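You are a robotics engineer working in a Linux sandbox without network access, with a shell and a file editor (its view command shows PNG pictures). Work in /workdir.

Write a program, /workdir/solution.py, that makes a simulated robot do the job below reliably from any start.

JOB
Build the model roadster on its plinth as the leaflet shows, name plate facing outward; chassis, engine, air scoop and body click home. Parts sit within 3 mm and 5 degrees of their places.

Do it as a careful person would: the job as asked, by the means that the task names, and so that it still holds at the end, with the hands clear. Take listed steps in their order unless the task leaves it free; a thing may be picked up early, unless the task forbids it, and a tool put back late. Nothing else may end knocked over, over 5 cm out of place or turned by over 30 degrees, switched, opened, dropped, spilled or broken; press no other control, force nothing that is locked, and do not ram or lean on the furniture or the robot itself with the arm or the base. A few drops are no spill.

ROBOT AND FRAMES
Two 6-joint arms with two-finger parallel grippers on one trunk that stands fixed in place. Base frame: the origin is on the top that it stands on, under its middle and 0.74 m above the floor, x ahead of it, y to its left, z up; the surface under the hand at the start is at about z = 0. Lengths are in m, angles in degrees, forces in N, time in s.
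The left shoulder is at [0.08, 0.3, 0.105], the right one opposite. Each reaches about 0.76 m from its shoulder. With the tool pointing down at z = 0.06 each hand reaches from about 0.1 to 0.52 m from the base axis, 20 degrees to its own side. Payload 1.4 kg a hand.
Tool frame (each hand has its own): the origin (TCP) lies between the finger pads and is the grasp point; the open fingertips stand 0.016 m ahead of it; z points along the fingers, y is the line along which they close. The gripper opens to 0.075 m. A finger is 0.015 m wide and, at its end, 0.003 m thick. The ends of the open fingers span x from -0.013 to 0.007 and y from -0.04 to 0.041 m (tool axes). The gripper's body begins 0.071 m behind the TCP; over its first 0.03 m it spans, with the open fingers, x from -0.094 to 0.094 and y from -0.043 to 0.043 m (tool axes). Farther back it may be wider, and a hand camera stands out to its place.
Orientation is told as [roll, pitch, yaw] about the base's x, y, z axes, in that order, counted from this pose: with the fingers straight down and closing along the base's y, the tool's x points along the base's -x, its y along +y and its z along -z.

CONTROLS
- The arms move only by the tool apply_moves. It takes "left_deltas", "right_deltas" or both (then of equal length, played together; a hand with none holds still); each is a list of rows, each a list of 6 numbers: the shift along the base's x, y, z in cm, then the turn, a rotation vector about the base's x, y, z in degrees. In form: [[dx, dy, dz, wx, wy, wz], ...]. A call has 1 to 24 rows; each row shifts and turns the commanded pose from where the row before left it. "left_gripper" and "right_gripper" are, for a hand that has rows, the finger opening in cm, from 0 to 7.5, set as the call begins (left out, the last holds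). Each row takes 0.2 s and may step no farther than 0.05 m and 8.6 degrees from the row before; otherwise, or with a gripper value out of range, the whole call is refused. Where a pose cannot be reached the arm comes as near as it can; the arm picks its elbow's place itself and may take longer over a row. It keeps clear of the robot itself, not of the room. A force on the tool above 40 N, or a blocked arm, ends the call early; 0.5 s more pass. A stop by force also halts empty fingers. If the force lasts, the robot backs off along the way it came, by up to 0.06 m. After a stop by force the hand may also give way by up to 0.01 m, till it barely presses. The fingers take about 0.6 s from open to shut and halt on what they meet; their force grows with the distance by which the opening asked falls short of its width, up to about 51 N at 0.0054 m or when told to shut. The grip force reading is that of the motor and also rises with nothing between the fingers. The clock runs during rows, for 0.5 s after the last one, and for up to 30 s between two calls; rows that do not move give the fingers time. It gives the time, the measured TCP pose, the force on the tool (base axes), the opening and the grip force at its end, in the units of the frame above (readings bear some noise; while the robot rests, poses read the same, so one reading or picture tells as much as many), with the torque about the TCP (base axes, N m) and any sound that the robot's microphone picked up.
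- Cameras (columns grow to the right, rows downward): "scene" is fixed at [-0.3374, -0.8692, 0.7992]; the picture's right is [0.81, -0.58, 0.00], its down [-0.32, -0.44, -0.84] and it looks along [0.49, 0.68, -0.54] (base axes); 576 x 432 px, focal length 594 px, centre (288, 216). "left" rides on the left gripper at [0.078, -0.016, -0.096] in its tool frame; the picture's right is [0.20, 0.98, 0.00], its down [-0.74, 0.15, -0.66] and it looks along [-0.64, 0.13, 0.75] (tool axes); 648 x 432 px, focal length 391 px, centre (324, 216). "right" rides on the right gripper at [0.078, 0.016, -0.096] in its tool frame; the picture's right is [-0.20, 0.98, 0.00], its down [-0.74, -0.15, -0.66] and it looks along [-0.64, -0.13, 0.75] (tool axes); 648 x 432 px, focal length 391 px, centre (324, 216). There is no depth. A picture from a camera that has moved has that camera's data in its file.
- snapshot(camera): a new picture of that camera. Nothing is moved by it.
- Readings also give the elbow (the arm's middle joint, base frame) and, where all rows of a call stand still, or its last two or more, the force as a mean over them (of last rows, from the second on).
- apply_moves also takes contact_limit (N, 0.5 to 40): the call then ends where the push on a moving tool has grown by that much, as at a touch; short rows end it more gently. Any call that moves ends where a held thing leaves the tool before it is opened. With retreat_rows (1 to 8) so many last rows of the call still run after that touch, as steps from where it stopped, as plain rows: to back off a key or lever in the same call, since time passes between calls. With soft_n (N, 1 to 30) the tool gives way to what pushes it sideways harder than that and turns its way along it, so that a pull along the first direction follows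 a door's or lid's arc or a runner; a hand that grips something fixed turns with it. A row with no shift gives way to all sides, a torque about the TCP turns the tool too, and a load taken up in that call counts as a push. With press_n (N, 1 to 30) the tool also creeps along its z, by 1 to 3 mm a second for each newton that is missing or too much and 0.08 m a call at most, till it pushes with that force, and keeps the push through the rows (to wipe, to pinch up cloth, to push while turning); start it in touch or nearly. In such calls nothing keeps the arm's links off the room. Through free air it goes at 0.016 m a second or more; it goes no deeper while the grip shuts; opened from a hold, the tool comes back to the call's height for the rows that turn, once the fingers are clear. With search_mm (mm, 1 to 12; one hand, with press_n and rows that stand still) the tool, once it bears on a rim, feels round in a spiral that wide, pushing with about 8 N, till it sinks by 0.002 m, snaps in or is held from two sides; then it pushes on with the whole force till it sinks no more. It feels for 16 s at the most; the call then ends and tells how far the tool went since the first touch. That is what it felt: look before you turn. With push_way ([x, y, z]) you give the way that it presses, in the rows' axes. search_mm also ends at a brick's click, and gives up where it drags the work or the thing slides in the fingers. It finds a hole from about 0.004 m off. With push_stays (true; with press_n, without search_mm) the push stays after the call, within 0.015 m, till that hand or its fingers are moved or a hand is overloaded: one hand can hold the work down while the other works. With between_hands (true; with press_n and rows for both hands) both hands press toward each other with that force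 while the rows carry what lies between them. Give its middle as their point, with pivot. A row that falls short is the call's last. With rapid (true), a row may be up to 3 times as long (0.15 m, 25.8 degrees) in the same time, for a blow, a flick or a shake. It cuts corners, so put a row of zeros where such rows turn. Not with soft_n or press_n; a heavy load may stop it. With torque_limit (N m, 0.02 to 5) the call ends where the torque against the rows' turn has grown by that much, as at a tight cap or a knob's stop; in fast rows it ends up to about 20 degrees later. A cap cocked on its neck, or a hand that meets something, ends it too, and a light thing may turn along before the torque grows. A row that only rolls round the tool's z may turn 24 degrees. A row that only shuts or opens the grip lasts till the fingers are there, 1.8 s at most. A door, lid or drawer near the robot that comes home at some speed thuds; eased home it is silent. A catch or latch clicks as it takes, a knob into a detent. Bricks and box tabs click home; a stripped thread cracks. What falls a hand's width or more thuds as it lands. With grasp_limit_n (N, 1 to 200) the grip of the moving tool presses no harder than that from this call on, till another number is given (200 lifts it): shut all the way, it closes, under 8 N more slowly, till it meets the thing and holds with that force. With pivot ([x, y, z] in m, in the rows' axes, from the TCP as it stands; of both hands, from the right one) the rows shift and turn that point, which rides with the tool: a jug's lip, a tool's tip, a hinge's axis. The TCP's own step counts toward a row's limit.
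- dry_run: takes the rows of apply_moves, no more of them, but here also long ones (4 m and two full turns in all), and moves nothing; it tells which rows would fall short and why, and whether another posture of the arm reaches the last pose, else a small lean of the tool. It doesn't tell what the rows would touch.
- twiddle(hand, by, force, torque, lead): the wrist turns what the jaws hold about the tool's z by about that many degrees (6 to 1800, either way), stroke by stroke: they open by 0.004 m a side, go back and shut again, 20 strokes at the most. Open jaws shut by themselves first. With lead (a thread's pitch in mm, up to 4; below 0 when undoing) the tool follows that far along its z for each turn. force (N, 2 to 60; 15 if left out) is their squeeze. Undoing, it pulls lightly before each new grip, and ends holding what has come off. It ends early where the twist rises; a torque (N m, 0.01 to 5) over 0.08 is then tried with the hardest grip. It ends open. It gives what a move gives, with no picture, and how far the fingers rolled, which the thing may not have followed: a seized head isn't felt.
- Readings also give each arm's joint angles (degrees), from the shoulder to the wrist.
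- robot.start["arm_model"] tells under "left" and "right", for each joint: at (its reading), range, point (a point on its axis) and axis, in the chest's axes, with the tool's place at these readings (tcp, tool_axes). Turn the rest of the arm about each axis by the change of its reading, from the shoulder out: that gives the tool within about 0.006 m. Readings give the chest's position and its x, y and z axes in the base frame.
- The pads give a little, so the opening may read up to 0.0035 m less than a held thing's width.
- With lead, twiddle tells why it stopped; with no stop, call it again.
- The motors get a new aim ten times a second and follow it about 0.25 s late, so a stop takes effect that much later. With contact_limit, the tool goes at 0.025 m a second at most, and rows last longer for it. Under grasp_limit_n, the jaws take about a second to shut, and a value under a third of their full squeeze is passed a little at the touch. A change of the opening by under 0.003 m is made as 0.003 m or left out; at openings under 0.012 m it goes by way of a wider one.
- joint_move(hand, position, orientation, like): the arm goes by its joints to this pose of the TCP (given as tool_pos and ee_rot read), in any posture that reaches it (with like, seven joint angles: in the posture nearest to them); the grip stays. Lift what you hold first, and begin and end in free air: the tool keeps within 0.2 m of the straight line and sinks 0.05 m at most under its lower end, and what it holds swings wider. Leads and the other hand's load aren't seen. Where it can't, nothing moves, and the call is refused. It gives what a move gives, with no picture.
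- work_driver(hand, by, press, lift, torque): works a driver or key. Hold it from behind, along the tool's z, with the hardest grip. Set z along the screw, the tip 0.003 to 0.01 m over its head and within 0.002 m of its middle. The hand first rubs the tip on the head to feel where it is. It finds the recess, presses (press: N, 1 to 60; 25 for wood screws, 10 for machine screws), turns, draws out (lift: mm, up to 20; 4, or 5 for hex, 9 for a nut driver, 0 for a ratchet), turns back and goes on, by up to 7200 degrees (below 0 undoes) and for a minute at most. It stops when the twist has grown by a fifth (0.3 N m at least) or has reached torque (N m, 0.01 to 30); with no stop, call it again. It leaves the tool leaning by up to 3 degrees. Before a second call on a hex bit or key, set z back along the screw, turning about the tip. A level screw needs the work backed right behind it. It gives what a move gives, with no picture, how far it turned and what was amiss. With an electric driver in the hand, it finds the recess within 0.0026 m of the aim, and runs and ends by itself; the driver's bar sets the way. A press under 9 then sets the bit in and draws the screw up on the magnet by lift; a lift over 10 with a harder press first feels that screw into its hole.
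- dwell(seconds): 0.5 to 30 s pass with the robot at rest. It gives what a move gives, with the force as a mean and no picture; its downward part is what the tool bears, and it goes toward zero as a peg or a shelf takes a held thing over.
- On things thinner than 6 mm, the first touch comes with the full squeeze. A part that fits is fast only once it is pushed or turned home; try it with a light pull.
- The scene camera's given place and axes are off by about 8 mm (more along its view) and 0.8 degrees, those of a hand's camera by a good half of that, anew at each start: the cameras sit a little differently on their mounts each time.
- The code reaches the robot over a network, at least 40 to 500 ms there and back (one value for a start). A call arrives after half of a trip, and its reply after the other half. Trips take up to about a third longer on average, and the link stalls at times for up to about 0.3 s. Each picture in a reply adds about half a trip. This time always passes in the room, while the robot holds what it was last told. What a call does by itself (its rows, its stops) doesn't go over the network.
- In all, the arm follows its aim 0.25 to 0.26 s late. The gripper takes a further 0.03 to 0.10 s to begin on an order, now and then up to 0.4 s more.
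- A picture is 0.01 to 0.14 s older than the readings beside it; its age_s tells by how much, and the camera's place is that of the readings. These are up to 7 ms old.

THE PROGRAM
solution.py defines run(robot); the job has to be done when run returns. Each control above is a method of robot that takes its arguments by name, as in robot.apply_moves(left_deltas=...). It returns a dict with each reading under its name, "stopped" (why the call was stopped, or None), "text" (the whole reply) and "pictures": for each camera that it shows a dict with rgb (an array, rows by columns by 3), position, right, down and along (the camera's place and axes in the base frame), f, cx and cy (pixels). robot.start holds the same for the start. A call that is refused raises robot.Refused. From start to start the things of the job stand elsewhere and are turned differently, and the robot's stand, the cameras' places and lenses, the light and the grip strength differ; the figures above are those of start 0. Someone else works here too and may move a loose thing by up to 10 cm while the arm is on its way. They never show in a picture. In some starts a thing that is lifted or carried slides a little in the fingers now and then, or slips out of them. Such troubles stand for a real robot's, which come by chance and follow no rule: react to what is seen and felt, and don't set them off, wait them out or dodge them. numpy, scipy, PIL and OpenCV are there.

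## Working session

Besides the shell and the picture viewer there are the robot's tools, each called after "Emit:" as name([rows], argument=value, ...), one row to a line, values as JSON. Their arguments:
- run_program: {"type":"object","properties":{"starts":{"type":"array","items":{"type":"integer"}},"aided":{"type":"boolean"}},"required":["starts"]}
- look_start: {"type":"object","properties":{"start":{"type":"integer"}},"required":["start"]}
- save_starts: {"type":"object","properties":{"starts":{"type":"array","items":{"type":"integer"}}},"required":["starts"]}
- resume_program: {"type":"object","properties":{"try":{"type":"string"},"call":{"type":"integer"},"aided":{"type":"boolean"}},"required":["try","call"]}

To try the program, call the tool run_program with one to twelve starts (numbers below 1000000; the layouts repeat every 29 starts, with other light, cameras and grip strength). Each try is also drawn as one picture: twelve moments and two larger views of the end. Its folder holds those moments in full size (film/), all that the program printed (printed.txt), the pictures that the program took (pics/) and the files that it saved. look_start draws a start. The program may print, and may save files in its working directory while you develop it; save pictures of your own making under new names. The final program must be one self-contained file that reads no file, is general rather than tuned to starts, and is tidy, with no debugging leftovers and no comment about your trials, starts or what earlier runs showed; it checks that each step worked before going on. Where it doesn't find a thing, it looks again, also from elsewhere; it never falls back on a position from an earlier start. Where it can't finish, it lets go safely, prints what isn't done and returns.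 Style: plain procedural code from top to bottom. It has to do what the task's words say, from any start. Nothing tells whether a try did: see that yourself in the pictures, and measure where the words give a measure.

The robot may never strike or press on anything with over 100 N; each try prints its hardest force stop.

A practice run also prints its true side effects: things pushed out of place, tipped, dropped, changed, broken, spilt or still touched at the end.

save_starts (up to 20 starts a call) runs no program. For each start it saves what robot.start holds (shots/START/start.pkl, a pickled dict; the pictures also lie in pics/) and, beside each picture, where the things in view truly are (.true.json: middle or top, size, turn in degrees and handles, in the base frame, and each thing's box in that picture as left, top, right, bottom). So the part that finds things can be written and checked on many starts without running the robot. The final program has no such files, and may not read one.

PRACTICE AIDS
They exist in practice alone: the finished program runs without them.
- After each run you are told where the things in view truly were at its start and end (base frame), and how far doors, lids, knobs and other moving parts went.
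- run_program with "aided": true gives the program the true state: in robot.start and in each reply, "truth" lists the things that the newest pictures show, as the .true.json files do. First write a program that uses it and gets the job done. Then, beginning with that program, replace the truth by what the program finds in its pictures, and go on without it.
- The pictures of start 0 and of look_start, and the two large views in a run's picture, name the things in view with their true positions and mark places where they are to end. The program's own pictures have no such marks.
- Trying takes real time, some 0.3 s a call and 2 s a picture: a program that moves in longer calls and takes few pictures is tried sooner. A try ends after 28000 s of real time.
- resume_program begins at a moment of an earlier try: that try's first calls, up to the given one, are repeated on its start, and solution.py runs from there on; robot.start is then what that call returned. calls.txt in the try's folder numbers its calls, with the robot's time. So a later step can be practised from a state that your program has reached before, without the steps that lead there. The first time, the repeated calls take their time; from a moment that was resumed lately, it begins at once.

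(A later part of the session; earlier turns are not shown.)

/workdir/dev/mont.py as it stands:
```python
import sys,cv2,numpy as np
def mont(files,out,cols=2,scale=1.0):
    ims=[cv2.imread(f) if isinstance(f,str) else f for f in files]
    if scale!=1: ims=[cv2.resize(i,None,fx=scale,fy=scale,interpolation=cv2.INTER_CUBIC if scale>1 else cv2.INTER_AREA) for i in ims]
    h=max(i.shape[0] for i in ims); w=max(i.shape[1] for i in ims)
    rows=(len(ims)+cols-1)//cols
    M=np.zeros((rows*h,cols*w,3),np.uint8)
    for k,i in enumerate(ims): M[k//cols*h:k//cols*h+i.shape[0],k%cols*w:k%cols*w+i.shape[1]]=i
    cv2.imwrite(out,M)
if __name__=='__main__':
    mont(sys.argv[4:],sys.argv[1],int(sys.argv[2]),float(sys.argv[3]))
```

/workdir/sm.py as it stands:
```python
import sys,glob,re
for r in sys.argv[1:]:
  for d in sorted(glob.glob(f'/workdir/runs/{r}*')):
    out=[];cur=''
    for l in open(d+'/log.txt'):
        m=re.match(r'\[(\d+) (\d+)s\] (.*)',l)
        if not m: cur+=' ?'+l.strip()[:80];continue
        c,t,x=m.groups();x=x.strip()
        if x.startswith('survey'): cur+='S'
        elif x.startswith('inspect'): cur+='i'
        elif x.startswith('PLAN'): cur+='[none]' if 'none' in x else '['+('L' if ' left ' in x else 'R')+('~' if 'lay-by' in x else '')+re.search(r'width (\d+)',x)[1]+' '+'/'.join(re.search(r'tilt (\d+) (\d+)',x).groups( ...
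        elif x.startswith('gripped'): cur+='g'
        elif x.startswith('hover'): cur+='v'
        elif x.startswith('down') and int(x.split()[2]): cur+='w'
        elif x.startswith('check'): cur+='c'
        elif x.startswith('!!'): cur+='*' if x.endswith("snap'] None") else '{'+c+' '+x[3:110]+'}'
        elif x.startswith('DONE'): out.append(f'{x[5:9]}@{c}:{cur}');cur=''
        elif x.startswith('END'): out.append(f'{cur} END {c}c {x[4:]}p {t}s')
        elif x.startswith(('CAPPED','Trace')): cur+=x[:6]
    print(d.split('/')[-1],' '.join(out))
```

```bash
cd /workdir && cat src/70_plan.py src/80_look.py
```

```text
# ---------------------------------------------------------------- room and routes

PARK = (45, -15, 20, -25, 0, 0)
STAND_OFF = 0.04


def gaps(things, points, most):
    """How far points are at least from the table and these things, up to a most."""
    flat = points.reshape(-1, 3)
    gap = np.minimum(flat[:, 2], most)
    for model, T in nearby(things, flat.mean(0), np.linalg.norm(np.ptp(flat, axis=0)) + most):
        local = (flat - T[:3, 3]) @ T[:3, :3]
        near = np.flatnonzero((np.abs(local - model["middle"]) - model["half"]).max(1) < gap)
        for some in np.array_split(near, 1 + len(near) // 5000) if len(near) else ():
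            gap[some] = np.minimum(gap[some], depth_in(model, np.float32(local[some]))[:, ~model["hole"]].min(1))
    return gap.reshape(points.shape[:-1])


def off_line(points, a, b):
    """Distance of points from the stretch between a and b."""
    way, reach = np.subtract(b, a), points - a
    t = ((reach * way).sum(-1) / (way * way).sum(-1)).clip(0, 1)
    return np.linalg.norm(reach - t[..., None] * way, axis=-1)


def whole_arm(arm, angles, opening):
    """Balls that fill the arm and its fingers; the first 14 and the fingers' are the hand."""
    middles, radii = arm_balls(arm, angles)
    fingers = carry_each(tool_at(arm, angles), finger_points(opening)[::7])
    return np.concatenate([middles, fingers], -2), np.r_[radii, np.full(fingers.shape[-2], 0.004)]


def room(world, arm, angles, opening, things, now=False):
    """For each row of joint angles the least gap between the arm and all else.

    That is as things are now, or else with an empty hand and the other arm parked.
    """
    frames = true_links(arm, angles)
    points = finger_points(opening)
    if now and arm["load"]:
        points = np.vstack([points, carry(arm["held"], arm["load"]["model"]["feet"])])
    points = carry_each(frames[:, 6], points)
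    middles, radii = whole_arm(arm, angles, opening)
    hand, hand_radii = np.concatenate([middles[:, :14], points[:, ::7]], 1), np.r_[radii[:14], np.zeros(len(points[0, ::7]))]
    foot = shoulder(arm["side"])
    spare = [gaps(things, points, 0.02), gaps(things, middles[:, :21], 0.07) - radii[:21] - 0.002,
             off_line(hand, foot * (1, 1, 0), foot) - hand_radii - 0.068,
             off_line(hand, frames[:, None, 1, :3, 3], frames[:, None, 2, :3, 3]) - hand_radii - 0.055,
             off_line(middles, (0, 0, 0), (0, 0, 0.8)) - radii - 0.04, off_line(hand, (0, 0, 0), (0, 0, 0.03)) - hand_radii - 0.07]
    other = next(other for other in world["arms"] if other is not arm)
    theirs, their_radii = whole_arm(other, other["angles"] if now else mirrored(other, PARK), other["opening"])
    spare.append((cdist(middles.reshape(-1, 3), theirs) - their_radii).min(1).reshape(len(angles), -1) - radii - 0.025)
    return np.min([gap.min(1) for gap in spare], 0)


def route(world, arm, goal, opening):
    """Joint angles by way of which the arm gets freely to a goal, or None."""
    things, begin = bodies(world["things"], [arm["load"]]), arm["angles"]
    ends = room(world, arm, np.array([begin, goal]), opening, things, True)

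    def raised(angles, by):
        return (angles + np.radians([0, -by, 0.2 * by, 0.4 * by, 0, 0])).clip(LOWEST + 2 * DEG, HIGHEST - 2 * DEG)

    def lifted(angles, by):
        return angles_for(arm, shifted(tool_at(arm, angles), by * UP))

    def tucked(angles, lean):
        return np.r_[angles[0], np.radians([lean, 5 - lean, -25, 0]), angles[5]]

    def free(a, b):
        count = int(np.abs((b - a) * (0.5, 0.5, 0.4, 0.25, 0.2, 0.1)).sum() / 0.008) + 2
        stops = np.linspace(a, b, count)
        places = tool_at(arm, stops)[:, :3, 3]
        needed = np.min([gap - 0.002 + 0.15 * np.linalg.norm(places - tool_at(arm, end)[:3, 3], axis=1)
                         for gap, end in zip(ends, (begin, goal))], 0).clip(None, 0.016)
        return all((room(world, arm, stops[k::4], opening, things, True) > needed[k::4]).all() for k in range(min(4, count)))

    stops = [begin, goal] + [f(end, by) for end in (begin, goal) for f, amounts in
                             ((lifted, (0.04, 0.09)), (raised, (10, 25)), (tucked, (-15, -40))) for by in amounts]
    stops = np.array([stop for k, stop in enumerate(stops) if k < 2 or leeway(stop) > 1])
    lengths = cdist(*[stops * (1, 1, 1, 0.6, 0.5, 0.3)] * 2) + 0.15
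    tested = set()
    while True:
        before = dijkstra(lengths, indices=0, return_predecessors=True)[1]
        if before[1] < 0:
            return None
        chain = [1]
        while chain[0]:
            chain.insert(0, before[chain[0]])
        for leg in zip(chain, chain[1:]):
            if leg not in tested and not free(*stops[list(leg)]):
                lengths[leg] = np.inf
                break
            tested.add(leg)
        else:
            return stops[chain[1:]]


def travel(world, arm, goal, opening=None):
    """Go to joint angles by a free route. Tells whether the arm got there."""
    if leeway(goal) < 0:
        return False
    way = route(world, arm, goal, arm["opening"] if opening is None else opening)
    if way is not None and drive(arm, [stop + arm["bias"] for stop in way for _ in range(2)], opening):
        arm["bias"] = arm["bias"] + 0.1 * (arm["aim"] - arm["angles"] - arm["bias"]).clip(-DEG, DEG)
        return True
    if not arm["load"] or holding(arm):
        arm["barred"].append(goal)
    return False


def park(world, arm):
    goal = mirrored(arm, PARK)
    return np.abs(arm["angles"] - goal).max() < 3 * DEG or travel(world, arm, goal)


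def backed(tool, by):
    return tool @ pose(p=(0, 0, -by))


def posture_costs(arm, angles):
    """What speaks against these joint angles: limits nearby, and postures that the arm was barred from."""
    spare = leeway(angles)
    costs = np.where(spare > 3, ((14 - spare).clip(0) / 6) ** 2, np.inf)
    for barred in arm["barred"]:
        costs = costs + 4 * (np.abs(np.nan_to_num(angles) - barred).max(-1) < 12 * DEG)
    return costs


# ---------------------------------------------------------------- choosing grasps

def grasps_of(kind):
    """All tool poses, in the part's frame, that grip it cleanly, with their widths, bites and costs."""
    model, grasps = KIT[kind], []
    if "grasps" not in model:
        for point, axis, width, bite, cost in GRIPS[kind]:
            for flip in (1, -1)[: 2 if model["round"] != 2 else 1]:
                y = flip * np.eye(3)[axis]
                for z in spin(axis, np.arange(48) * 7.5 * DEG)[:, :, (axis + 1) % 3]:
                    tool = pose(np.c_[np.cross(y, z), y, z], np.multiply(point, MM)) @ pose(p=(0, 0, (bite - 16) * MM))
                    fingers = np.vstack([carry(backed(tool, by), finger_points((width + 2) * MM)) for by in (0, 0.008, 0.016)])
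                    if depth_in(model, fingers)[:, ~model["hole"]].min() > 0.3 * MM:
                        grasps += [(S @ tool, width * MM, bite * MM, cost) for S in model["alike"][: 1 if model["round"] is None else 24]]
        model["grasps"] = tuple(map(np.array, zip(*grasps)))
    return model["grasps"]


def reach_costs(arm, tools):
    """What speaks against tool poses, as far as that is told without regard to other things."""
    costs = np.full(tools.shape[:-2], np.inf, np.float32)
    hull = np.array([(-0.094, 0, -0.052), (-0.096, 0, -0.085), (0.1, 0, -0.1), (0.006, 0, 0.016), (-0.004, 0, 0.016)])
    lowest = (tools[..., 2, :3] @ hull.T).min(-1) + tools[..., 2, 3]
    index = np.nonzero((tools[..., 2, 2] < -0.42) & (lowest > 0.5 * MM))
    tools = tools[index]
    tilt, glance = np.arccos(-tools[:, 2, 2].clip(-1, 1)), np.arccos((tools[:, 2, :3] @ (0.6, 0, -0.8)).clip(-1, 1))
    costs[index] = (tilt / (32 * DEG)) ** 2 + (glance / (70 * DEG)) ** 4 + posture_costs(arm, angles_for(arm, tools))
    return costs


def stance(world, arm, thing, T, grasp, width, built):
    """Cost of taking or leaving a part at pose T by this grasp, and how wide the fingers open for it."""
    tool = T @ grasp
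    things = bodies(world["things"], [thing])
    coming = angles_for(arm, np.array([backed(tool, by) for by in np.linspace(0, STAND_OFF, 5)]))
    rising = angles_for(arm, shifted(tool, np.linspace(0, 0.045 if built else 0.03, 4)[:, None] * UP))
    cost = posture_costs(arm, np.vstack([coming, rising])).max() / 2
    if not np.isfinite(cost):
        return np.inf, 0
    lifting = room(world, arm, rising, width, things).min()
    options = []
    for slack, worry in ((0.003, 0), (0.005, 0)) if built else ((0.01, 0), (0.007, 0.3), (0.0045, 1.2)):
        opening = min(max(width + 2 * slack, 0.014), 0.075)
        gap = min(lifting, room(world, arm, coming, opening, things).min())
        options.append((worry + (max(0.004 - gap, 0) / 0.002) ** 2 if gap > 0.6 * MM else np.inf, -opening))
    return cost + min(options)[0], -min(options)[1]


def lay_bys(world, thing):
    """Poses in which the part could be put down for another grasp."""
    model, others = thing["model"], [other for other in world["things"] if other is not thing]
    heights, clutter = relief(others), relief(others, True)
    clutter[:, :240], clutter[:, 960:] = [np.where(part > 0, part, 1) for part in (clutter[:, :240], clutter[:, 960:])]
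    rough = cv2.morphologyEx(clutter, cv2.MORPH_GRADIENT, np.ones((17, 17), np.uint8)) + (clutter > 0.008)
    rests = model["rests"][1:] if thing["kind"] in ("windscreen", "name plate") else model["rests"]
    rests = np.array([R for k, R in enumerate(rests) if k == 0 or R[2] @ thing["pose"][2, :3] > 0.9 or np.abs(R[2]).max() > 0.99])
    count = 8000
    turns = spin(2, CHANCE.uniform(0, 2 * np.pi, count)) @ rests[CHANCE.integers(-len(rests), len(rests), count).clip(0)]
    places = CHANCE.uniform((0.15, -0.38, 0), (0.46, 0.38, 0), (count, 3))
    poses = pose(turns, places - turns @ model["middle"])
    level = np.concatenate([height_at(rough, carry_each(some, model["feet"])).max(1) < MM for some in np.split(poses, 8)])
    poses = lowered(model, poses[level][:700], heights)[0]
    racks = [other["pose"] @ RACKS[thing["kind"]] @ pose(spin(2, a)) for other in others for a in (0, np.pi)
             if other["kind"] == "coach board" and thing["kind"] in ("windscreen", "name plate")]
    return np.concatenate([poses, np.reshape(racks, (-1, 4, 4))])


def plan(world, thing, goal):
    """The next carry of a part: straight to its goal, or to a lay-by from which it can get there. None if there is no way."""
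    arms, model = world["arms"], thing["model"]
    grasps, widths, bites, dislikes = grasps_of(thing["kind"])
    states = np.concatenate([[thing["pose"]], goal @ model["alike"]])
    goals = len(states)

    def costs_at(poses):
        return np.array([[reach_costs(arm, T @ grasps) for arm in arms] for T in poses]) + np.float32(dislikes / 2)

    costs, openings, regrasp = costs_at(states), {}, 5.0
    while True:
        onward, target = costs[1:goals].min(0), costs[1:goals].argmin(0) + 1
        legs = [(onward, target, None)]
        for _ in range(3 if len(states) > goals else 0):
            through = (costs[goals:] + onward).reshape(len(states) - goals, -1)
            ways = costs[goals:] + (through.min(1) + regrasp)[:, None, None]
            better = ways.min(0) < onward
            onward, target = np.where(better, ways.min(0), onward), np.where(better, ways.argmin(0) + goals, target)
            legs.append((onward, target, through.argmin(1)))
        total = costs[0] + onward
        if len(states) == goals and total.min() > costs[0].min() + costs[1:].min() + regrasp + 1.5:
            states = np.concatenate([states, lay_bys(world, thing)])
            if len(states) > goals:
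                costs = np.concatenate([costs, costs_at(states[goals:])])
                continue
        if not np.isfinite(total.min()):
            return None
        stances, state, (a, g) = [], 0, np.unravel_index(total.argmin(), total.shape)
        for _, target, taken in legs[::-1]:
            stances += [(state, a, g), (target[a, g], a, g)]
            state = target[a, g]
            if state < goals:
                break
            a, g = np.unravel_index(taken[state - goals], total.shape)
        fresh = [key for key in stances if key not in openings]
        if not fresh:
            (_, a, g), (state, _, _) = stances[:2]
            return {"arm": arms[a], "grasp": grasps[g], "width": widths[g], "bite": bites[g], "final": state < goals,
                    "origin": states[0], "target": states[state], "wide": openings[stances[0]], "loose": openings[stances[1]], "cost": total.min()}
        for state, a, g in fresh:
            near = np.flatnonzero(np.isfinite(costs[state, a]))
            for h in near[np.argsort(np.abs(grasps[near] - grasps[g]).sum((1, 2)))[:6]]:
                if (state, a, h) not in openings:
                    extra, openings[state, a, h] = stance(world, arms[a], thing, states[state], grasps[h], widths[h], 0 < state < goals)
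                    costs[state, a, h] += extra


# ---------------------------------------------------------------- looking

SURVEY = ((40, 5, 15, -20, -50, 95), (10, -5, 35, -30, -55, 75), (-10, -10, 20, -15, 0, 80), (-35, 25, -20, -10, -10, 75),
          (-60, 0, 10, -25, 0, 100), (-60, -15, 15, -10, 5, 40), (-20, -15, 40, -20, 40, -85), (25, 5, 5, -15, -5, -110))
BY_SIZE = ("chassis", "body", "rear axle", "front axle", "engine", "radiator", "name plate", "spare wheel", "seat", "seat",
           "windscreen", "air scoop")
POSTURES = np.array([spin(2, yaw * DEG) @ spin(1, a * DEG) @ spin(0, b * DEG) @ DOWNWARD
                     for yaw in range(0, 360, 15) for a in (-45, -30, -15, 0, 15, 30) for b in (-40, -20, 0, 20, 40)])


def first_survey(robot):
    """Look over the whole table with both hands, and learn the arms' errors and where everything lies."""
    arms = [new_arm(robot, hand) for hand in SIDES]
    pictures = []
    for arm in arms:
        drive(arm, [mirrored(arm, (0, 0, 10, -15, 0, 0)), mirrored(arm, PARK)], 0.075)
    for arm in arms:
        own = []
        for degrees in SURVEY:
            drive(arm, [mirrored(arm, degrees)] * 2)
            own.append(snap(arm))
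        drive(arm, [mirrored(arm, PARK)] * 2)
        find_mount(arm, own)
        find_grey(arm, own)
        pictures += own
    floors, sightings = find_floors(arms, pictures)
    world = {"arms": arms, "things": floors + [find_leaflet(pictures, floors)], "plinth": floors[2]}
    spot_parts(world, pictures)
    return world


def spot_parts(world, pictures):
    """Forget the loose parts and find them anew, the large ones first."""
    world["things"] = [thing for thing in world["things"] if thing["built"] or thing["kind"] not in GRIPS]
    missing = list(BY_SIZE)
    for thing in car_of(world)[1:]:
        missing.remove(thing["kind"])
    for kind in missing:
        worth, _, T = spot_part(kind, pictures, world["things"])
        if worth > 0.15:
            world["things"].append(new_thing(kind, T))
    note("survey", world)


def survey_again(world):
    """Look over the whole table once more, from slightly other places, for whatever has been moved."""
    pictures = []
    for arm, other in zip(world["arms"], world["arms"][::-1]):
        park(world, other)
        for degrees in SURVEY:
            if travel(world, arm, mirrored(arm, degrees + CHANCE.uniform(-4, 4, 6)), 0.075):
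                pictures.append(snap(arm))
    if not pictures:
        return
    views, flat = [backdrop(picture, []) for picture in pictures], relief([])
    for floor in world["things"][:len(FLOORS)]:
        things = car_of(world) if floor is world["plinth"] else [floor]
        group, slab = [(thing["model"], inv(floor["pose"]) @ thing["pose"]) for thing in things], slab_of(floor["kind"])
        poses = [pose(spin(2, heading(floor["pose"]) + a * DEG), p) for p in likely_places(slab, views, flat, 4)
                 for a in (-20, 0, 20) if np.linalg.norm(p - floor["pose"][:3, 3]) < 0.16]
        poses = climb(slab, np.array(poses + [floor["pose"]]), views, flat, np.geomspace(0.02, 0.001, 12), 2, 0, 500)
        fits = [fit(group, T, pictures, (), belief((8, 8, 0.3), (0.1, 0.1, 3)), None, (6, 3, 1.5), 150) for T in (floor["pose"], poses[0])]
        T = fits[int(fits[1][1] > fits[0][1] + 0.05)][0]
        for thing, (_, L) in zip(things, group):
            thing["pose"] = T @ L
    spot_parts(world, pictures)


def middle_of(thing):
    return carry(thing["pose"], thing["model"]["middle"])


def look_at(world, thing, earlier=(), arms=None):
    """A picture of a thing from near by, from another side than the earlier ones; None if there is no such place."""
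    point, distance = middle_of(thing), 0.165 + 0.9 * thing["model"]["radius"]
    others = bodies(world["things"], [thing])
    probes = carry(thing["pose"], thing["model"]["spot"][:12]) + 0.004 * UP
    options = []
    for arm in arms or world["arms"]:
        ray = arm["mount"][:3, :3] @ unit([0, -0.22, 1])
        to_eye = -POSTURES @ ray
        for reach in (distance, distance + 0.07):
            angles = angles_for(arm, pose(POSTURES, point - POSTURES @ (arm["mount"][:3, 3] + ray * reach)))
            costs = posture_costs(arm, angles) / 3 + ((np.arcsin(to_eye[:, 2]) - 48 * DEG) / (20 * DEG)) ** 2 + 20 * (reach - distance)
            costs += 0.3 * np.abs(np.nan_to_num(angles) - arm["angles"]).max(1)
            for picture in earlier:
                costs += 4 * np.exp((to_eye @ unit(picture["pose"][:3, 3] - point) - 1) / 0.3)
            options += [(costs[k], arm, angles[k], point + to_eye[k] * reach) for k in np.flatnonzero(np.isfinite(costs))]
    tries = 0
    for _, arm, angles, eye in sorted(options, key=lambda option: option[0])[:400]:
        hidden = np.any([hidden_by(model, T, probes, eye) for model, T in nearby(others, point, 0.1)] + [np.zeros(12)], 0)
        if hidden.mean() > 0.5 or tool_at(arm, angles)[2, 3] < 0.065 or room(world, arm, angles[None], 0.075, bodies(world["things"]))[0] < 0.015:
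            continue
        if all(other is arm or other["load"] or park(world, other) for other in world["arms"]) and travel(world, arm, angles, 0.075):
            return snap(arm)
        tries += 1
        if tries == 4:
            break
    return None


def examine(thing, pictures, others):
    """The poses in which a part may lie, going by pictures from near by, as (merit, whole views, pose), best first."""
    model, point = thing["model"], middle_of(thing)
    views, scene = [backdrop(picture, others) for picture in pictures], scenery(others, point, model["radius"])
    found = guesses(thing["kind"], point, views, others, scene, 4, [thing["pose"]])
    T = found[0][2]
    for _ in range(2):
        for view in views:
            seen = fit([(model, np.eye(4))], T, [view], scene["others"], belief(1, 0.05), None, (3, 1.5), 200)[0]
            view["pose"] = shifted(view["pose"], T[:3, 3] - seen[:3, 3])
        T = judged(model, [T], views, scene, 1)[0][2]
    found = judged(model, [T, *mistakable(model, T), *[guess[2] for guess in found]], views, scene, 12)
    note("inspect", thing, views, found, pictures)
    return found


def inspect(world, thing):
    """Look at a loose part from several sides until it is clear how it lies. Tells whether it is there."""
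    pictures = []
    for count in (3, 5):
        while len(pictures) < count and (picture := look_at(world, thing, pictures)):
            pictures.append(picture)
        found = examine(thing, pictures, [other for other in world["things"] if other is not thing]) if pictures else []
        if not found or found[0][0] < 0.25:
            return False
        worth, _, thing["pose"] = found[0]
        if all(guess[0] < worth - 0.08 for guess in found if gap_between(thing["model"], guess[2], thing["pose"])[1] > 30 * DEG):
            break
    return True


def car_of(world):
    return [world["plinth"]] + [thing for thing in world["things"] if thing["built"]]


def refit(world, things, picture, weights, spreads=(3, 1.5, 1)):
    """Lay things that belong together on a picture, and tell what share of their edges was found."""
    T = things[0]["pose"]
    group = [(thing["model"], inv(T) @ thing["pose"]) for thing in things]
    others = [thing for thing in world["things"] if "board" not in thing["kind"]]
    others = nearby(bodies(others, things), T[:3, 3], things[0]["model"]["radius"] + 0.05)
    fitted, found, _ = fit(group, T, [picture], others, weights, None, spreads, 400)
    note("refit", things, picture, fitted, found, others)
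    if found > 0.45:
        for thing, (_, L) in zip(things, group):
            thing["pose"] = fitted @ L
    return found
```

```bash
cd /workdir && python sm.py 017 && cat lg.sh && cat dev/lib.py dev/ed.py dev/x_search.py && ls runs | tail -30
```

```text
017_start0 rear@81:Si[L6 1/0]gvc fron@122:i[L6 0/15]gvc chas@167:i[L50 0/0]gv* engi@226:i[L35 7/6]gvwwwv* radi@272:i[L30 15/15]gvc air @313:i[L22 7/7]gvww* seat@362:i[R7 7/7]gvwwcc seat@405:i[L7 14/15]gvc body@454:i[R58 7/7]gv* spar@529:i[R30 14/15]i[R30 14/15]i[R30 14/15]gvwwwvwwc wind@574:i[R4 6/7]gvc ii[none]Sii[none]Sii[none]Sii[none]Sii[none]Sii[none]CAPPED END 862c 231p 323s
017_start11 rear@77:Si[L6 1/0]gvc fron@116:i[L6 1/0]gvc chas@161:i[L50 0/0]gv* engi@202:i[L36 0/0]gvw* radi@247:i[L30 0/0]gvc air @290:i[L14 0/0]gvw* seat@337:i[R20 22/22]gvwwwc seat@461:i[L~7 10/7]gi[R7 22/22]gvwwwvwwwvwwwvc body@517:i[L58 14/14]gvw* spar@607:i[R30 22/22]i[R30 22/22]i[R30 22/22]i[R30 22/22]i[R30 22/22]i[R30 22/22]gvwwc wind@652:i[R4 14/14]gvwc ii[none]Sii[none]Sii[none]Sii[none]Sii[none]CAPPED END 886c 231p 358s
017_start3 rear@83:Si[L6 0/15]gvc fron@126:i[L6 7/30]gvc chas@170:i[L50 22/22]gv* engi@215:i[L36 29/30]gvww* radi@300:i[L~11 7/7]gi[R30 7/7]gvwc air @379:i[L~14 1/0]gi[R22 7/7]gv* seat@451:i[R~7 15/0]gi[R7 14/15]gvc seat@493:i[R7 22/22]gvwcc body@541:i[R58 7/7]gv* i[R30 14/15]i[R30 14/15]i[R30 14/15]i[R30 14/15]i[R30 14/15]i[R30 14/15]i[R30 14/15] END 605c 132p 264s
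017_start5 rear@78:Si[L6 1/0]gvc fron@116:i[L6 5/0]gvc chas@165:i[L50 7/0]gv* engi@299:i[L36 5/14]gvwwwvwwwvwwwvwwwvwwwvww* radi@339:i[L11 7/7]gvwwc air @381:i[L14 7/7]gv* seat@421:i[L7 19/0]gvcc seat@466:i[R7 24/30]gvwc body@515:i[L58 7/7]gv* spar@563:i[R30 22/22]gvwwc wind@606:i[R4 22/22]gvc ii[none]Sii[none]Sii[none]Sii[none]Sii[none]Sii[none]CAPPED END 898c 231p 263s
017_start6 rear@79:Si[L6 2/0]gvc fron@118:i[L6 0/14]gvc chas@237:i[L50 0/0]gSi[L50 0/0]gv* engi@509:i[L35 15/14]gvwwwvwwwvwwwvwwwvwwwvwwwvwwwSi[L35 8/7]gvwwwvwwwv* radi@555:i[L30 15/14]gvwwc air @594:i[L22 14/15]gvw* seat@636:i[R7 15/14]gvc seat@685:i[L7 30/30]gvwc body@762:i[R~58 0/0]gi[L58 7/7]gv* spar@806:i[R30 7/8]gvcc wind@847:i[R4 21/22]gvc ii[none]Sii[none]Sii[none]Sii[none]CAPPED END 1020c 231p 258s
017_start9 rear@79:Si[L6 5/15]gvc fron@129:i[L6 0/0]i[L6 0/0]gvc chas@178:i[L50 10/7]gv* engi@296:i[L35 0/1]gSi[L35 0/0]gv* radi@341:i[L11 7/7]gvc air @387:i[L22 7/7]gvw* seat@478:i[R~7 5/14]gi[R7 15/15]i[R7 14/15]gvc seat@540:i[R7 15/14]gvwwwvwc i[R58 14/14]gvwwwvwwwvwwwvwwwvwwwvwwwvwwwSi[R58 14/14]gvwwwvwwwvwwwSi[R58 14/14]gvwwwvwwwvwwwvwwwvwwwvwwwvwwwSi[R58 14/14]gSi[R58 14/14]CAPPED END 1157c 231p 151s
#!/bin/bash
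# lg.sh run [pattern]
f=$(ls -d /workdir/runs/$1*|head -1); grep -E "${2:-.}" $f/log.txt | sed 's/np.float64//g; s/  */ /g; s/\[ /[/g; s/ [0-9]*s\]/]/; s/\. / /g; s/\.\]/]/g' | cut -c1-${3:-150}
import sys,pickle,glob,os
sys.path.insert(0,'/workdir/dev')
for f in sorted(glob.glob('/workdir/src/*.py')): exec(compile(open(f).read(),f,'exec'))
from mont import mont
rx=lambda a:spin(0,a);ry=lambda a:spin(1,a);rz=lambda a:spin(2,a)
np.set_printoptions(precision=3,suppress=True,linewidth=200)
def rundir(run): return sorted(glob.glob(f'/workdir/runs/{run}*'))[0]
def load(run,k): return pickle.load(open(rundir(run)+f'/snap{k:03d}.pkl','rb'))
def nsnap(run): return len(glob.glob(rundir(run)+'/snap*.pkl'))
def mkpic(d,cam=None):
    cam=cam or d['cam'];p=d['pictures'][cam]
    R=Rotation.from_matrix(np.c_[p['right'],p['down'],p['along']]).as_matrix()
    rgb=p['rgb'];tone=cv2.GaussianBlur((np.sqrt(rgb/255.)*255*256).astype(np.uint16),(0,0),0.6)
    free=np.zeros(rgb.shape[:2],bool);free[3:-3,3:-3]=True
    if cam!='scene':
        m=np.zeros(rgb.shape[:2],np.uint8)
        polys=[[(195,140),(245,160),(275,432),(0,432),(0,380)],[(410,105),(460,110),(648,290),(648,432),(460,432)],[(0,360),(648,360),(648,432),(0,432)]]
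        for q in polys: cv2.fillPoly(m,[np.array(q)],1)
        if cam=='left': m=m[:,::-1]
        free&=m==0
    return dict(pose=pose(R,p['position']),f=p['f'],centre=np.array([p['cx']-.5,p['cy']-.5]),rgb=rgb,tone=tone,free=free,grain=1.0,cam=cam,d=d)
def truth(d,name):
    return [t for t in d['truth'] if t['name']==name]
def overlay(pic,things,scale=2,crop=True,pad=15,rot=True,others=(),text=None):
    im=(255*(pic['rgb'][:,:,::-1]/255.)**.7).astype(np.uint8)
    P=[project(pic,carry(T,m['edge'][outline(pic,m,T,list(things)+list(others),3000)]))[0] for m,T in things]
    A=np.vstack(P) if P else np.zeros((0,2))
    x0=y0=0
    if crop and len(A):
        x0,y0=np.maximum(A.min(0)-pad,0).astype(int);x1,y1=(A.max(0)+pad).astype(int);im=im[y0:y1,x0:x1]
    if scale>20: scale=scale/max(im.shape[:2])
    im=cv2.resize(im,None,fx=scale,fy=scale,interpolation=cv2.INTER_CUBIC)
    cols=[(0,255,0),(255,0,255),(0,255,255),(255,255,0),(0,0,255),(255,128,0)]
    for k,p in enumerate(P):
        for u,v in ((p-[x0,y0]+.5)*scale-.5): cv2.circle(im,(int(round(u*16)),int(round(v*16))),10 if scale>2.5 else 4,cols[k%6],-1,cv2.LINE_8 if scale<=2.5 else cv2.LINE_AA,4)
    if rot and pic['cam']!='scene': im=cv2.rotate(im,cv2.ROTATE_180)
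    if text is not None: cv2.putText(im,str(text),(3,15),0,.5,(0,0,0),3);cv2.putText(im,str(text),(3,15),0,.5,(0,255,255))
    return im
def rectify(pic,T,xr,yr,res=6,grid=10):
    # plane z=0 of T, ranges in mm
    xs=np.arange(xr[0],xr[1],1/res);ys=np.arange(yr[1],yr[0],-1/res)
    X,Y=np.meshgrid(xs,ys);P=carry(T,np.stack([X,Y,0*X],-1)*MM)
    im=sample(np.ascontiguousarray(pic['rgb'][:,:,::-1]),project(pic,P)[0]);im=(255*(im/255.)**.7).astype(np.uint8)
    for x in range(int(np.ceil(xr[0]/grid))*grid,int(xr[1]),grid):
        u=int((x-xr[0])*res);im[::4,u]=(0,255,255);cv2.putText(im,str(x),(u+1,10),0,.35,(0,255,0))
    for y in range(int(np.ceil(yr[0]/grid))*grid+grid*(yr[0]%grid==0),int(yr[1]),grid):
        v=int((yr[1]-y)*res);im[v,::4]=(0,255,255);cv2.putText(im,str(y),(1,v-1),0,.35,(0,255,0))
    return im

NAMES={'model plinth':'plinth','thin-tyred axle':'front axle','fat-tyred axle':'rear axle','model radiator':'radiator','bucket seat':'seat','spare wheel':'spare wheel','model windscreen':'windscreen','name plate':'name plate','model chassis':'chassis','model engine':'engine','air scoop':'air scoop','roadster body':'body','chassis parts board':'chassis board','coach parts board':'coach board','roadster leaflet':'leaflet'}
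def survey_data(d):
    D=pickle.load(open(d+'/data.pkl','rb'));tr={}
    for r in D:
        r['shot']['rgb']=cv2.imdecode(r['shot']['rgb'],1)
        for t in r['truth'] or []:
            if t['name'] in NAMES: tr[(t['name'],tuple(np.round(t['centre'],2)))]=dict(t,kind=NAMES[t['name']])
    arms={r['hand']:dict(hand=r['hand'],side=SIDES[r['hand']],errors=np.zeros(24),read_mount=r['read_mount'],mount=r['read_mount'],white=None) for r in D}
    return D,arms,list(tr.values())
def truth_pose(t,M):
    R=rz(t['yaw']*DEG);return pose(R,np.array(t['centre'])-R@M['middle'])
SC=np.r_[[MM]*3,[DEG]*3]
def calibrated(d):
    D,arms,tr=survey_data(d);cal,marks=pickle.load(open(d+'/truecal.pkl','rb'))
    for h,(e,m) in cal.items(): arms[h].update(errors=e,mount=m)
    pics=[dict(new_picture(arms[r['hand']],r['shot'],r['opening']),cam=r['hand'],r=r) for r in D]
    MID={'plinth':[0,-.0075,0],'chassis board':[0,0,0],'coach board':[0,0,0]};A=[];B=[]
    for t in tr:
        if t['kind'] in MID: A.append(t['centre'][:2]);B.append(carry(marks[t['kind']],MID[t['kind']])[:2])
    A=np.array(A);B=np.array(B);a=A-A.mean(0);b=B-B.mean(0);yaw=np.arctan2((a[:,0]*b[:,1]-a[:,1]*b[:,0]).sum(),(a*b).sum())
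    G=pose(rz(yaw));G[:2,3]=B.mean(0)-G[:2,:2]@A.mean(0)
    return arms,tr,pics,marks,G
RUNS=sorted(glob.glob('/workdir/runs/009*')+glob.glob('/workdir/runs/010*'))
def leaflet_pose(t):
    R=rz((t['yaw']+90)*DEG);return pose(R,np.array([*t['centre'][:2],0])-R@[.0965,0,0])
def sample(image, pixels):
    """Image values at pixels given as rows by columns by 2."""
    pixels = np.asarray(pixels, np.float32)
    return cv2.remap(image, pixels[..., 0], pixels[..., 1], cv2.INTER_LINEAR, borderMode=cv2.BORDER_REPLICATE)


def note(*a): pass
def restore(run,n):
    d=pickle.load(open(rundir(run)+f'/o/{n:03d}.pkl','rb'));things=[dict(t,model=KIT[t['kind']]) for t in d['things']]
    arms={h:dict(hand=h,side=s,errors=USUAL_ERRORS,opening=.075,load=None,barred=[],bias=np.zeros(6)) for h,s in SIDES.items()}
    for h,e in d.get('errors',{}).items(): arms[h]['errors']=e
    for a in arms.values(): a['angles']=a['aim']=mirrored(a,PARK)
    pics=[]
    for p in d['pics']:
        a=arms[p['hand']];a.update(grey=p['grey'],mount=p['mount']);rgb=cv2.imdecode(p['rgb'],1)
        q=dict(p,arm=a,rgb=rgb,grain=1.0,tone=cv2.GaussianBlur(TONES[rgb],(0,0),0.6),cam=p['hand']);q['free']=beside_gripper(q);pics.append(q)
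    return d,dict(arms=list(arms.values()),things=things,plinth=things[2]),pics
def sub(path, old, new):
    path='/workdir/'+path; s=open(path).read(); assert s.count(old)==1,(path,old,s.count(old)); open(path,'w').write(s.replace(old,new))
def subfn(path,name,new):
    import re
    path='/workdir/'+path; s=open(path).read(); i=s.index('def '+name+'('); m=re.search(r'\n\n\n(?=\S)|\n\n(?=[A-Z])|\Z',s[i:])
    j=i+m.start(); open(path,'w').write(s[:i]+new.strip('\n')+(s[j:] if s[j:] else '\n'))

def run(robot):
    import os
    hand,depth,dz=CFG
    robot=Proxy(robot);tool=read_pose(robot.start,hand);q=solve(SIDES[hand],tool)
    arm={"robot":robot,"hand":hand,"side":SIDES[hand],"angles":q,"aim":q,"bias":np.zeros(6),"errors":USUAL_ERRORS,"opening":robot.start[hand+"_opening"],"load":1,"barred":[],"snaps":0}
    H=tool_now(arm);goal=shifted(H,-dz*MM*UP);rng=np.random.default_rng(5)
    rel=lambda:(between(goal,tool_now(arm))[:3]/MM).round(1)
    pt=lambda:tool_now(arm)[:3,3]-.012*UP
    for k in range(NT):
        method=METHODS[k%len(METHODS)];a=k//len(METHODS)*2.4;off=np.array([np.cos(a),np.sin(a),0])*2.2*MM
        settle(arm,shifted(goal,off+(depth+2)*MM*UP),.5*MM,3);glide(arm,shifted(goal,off+(depth-2)*MM*UP),.002);r0=rel();c0=_W['calls'];extra=''
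        if r0[2]<depth-2.5: log(method,'direct',r0)
        else:
            here=pose(goal[:3,:3],tool_now(arm)[:3,3])
            if method=='builtin':
                r=robot.r.apply_moves(**{hand+'_deltas':[[0]*6]*2},press_n=4,search_mm=4,push_way=[0,0,-1]);extra=str(odd(r['text']))[:170]+str(r[hand+'_wrist_force'])
                arm['angles']=solve(arm['side'],read_pose(r,hand));r1=rel()
                arm['aim']=arm['angles'];glide(arm,shifted(tool_now(arm),.014*UP));arm['bias']=arm['aim']-arm['angles']
            elif method=='spiral':
                for R0,R1 in((3,7),(6,10),(8,13)):
                    t=np.linspace(0,1,20);rad=(R0+(R1-R0)*t)*MM;an=t*4*np.pi+R0
                    st=[shifted(here,(r*np.cos(x),r*np.sin(x),0)) for r,x in zip(rad,an)]+[here]
                    push(arm,[here]+st,2,pt());push(arm,[pose(goal[:3,:3],tool_now(arm)[:3,3])],3,pt());r1=rel();extra+=str(r1)
                    if r1[2]<depth-2.5: break
            else:
                for j in range(25):
                    o=off*(1 if j else 1)+np.array([np.cos(j*2.4),np.sin(j*2.4),0])*.75*MM*np.sqrt(j+1)
                    top=tool_now(arm)[2,3]-goal[2,3]
                    path=angles_for(arm,np.array([shifted(goal,o+(r0[2]+h)*MM*UP) for h in(3,3,3,.5,-1.5)]))
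                    drive(arm,list(path+arm['bias'])+[path[-1]+arm['bias']-3*jacobian(arm,path[-1],pt())[2]/STIFFNESS]);r1=rel()
                    if r1[2]<depth-2.5: break
                    if j<5: extra+=str(((r1-(o/MM))[:2]).round(1))
            log(method,r0,'->',r1,_W['calls']-c0,extra)
        glide(arm,shifted(tool_now(arm),.008*UP))
        if arm['snaps']: break
002_start1
004_start22
005_start22
006_start14
007_start18
007_start24
008_start24
009_start1
010_start0
010_start12
010_start17
010_start19
010_start2
010_start4
011_start0
012_start0
013_start0
014_start0
015_start0
016_start0
016_start5
017_start0
017_start11
017_start3
017_start5
017_start6
017_start9
018_start6
019_start0
019_start6
```

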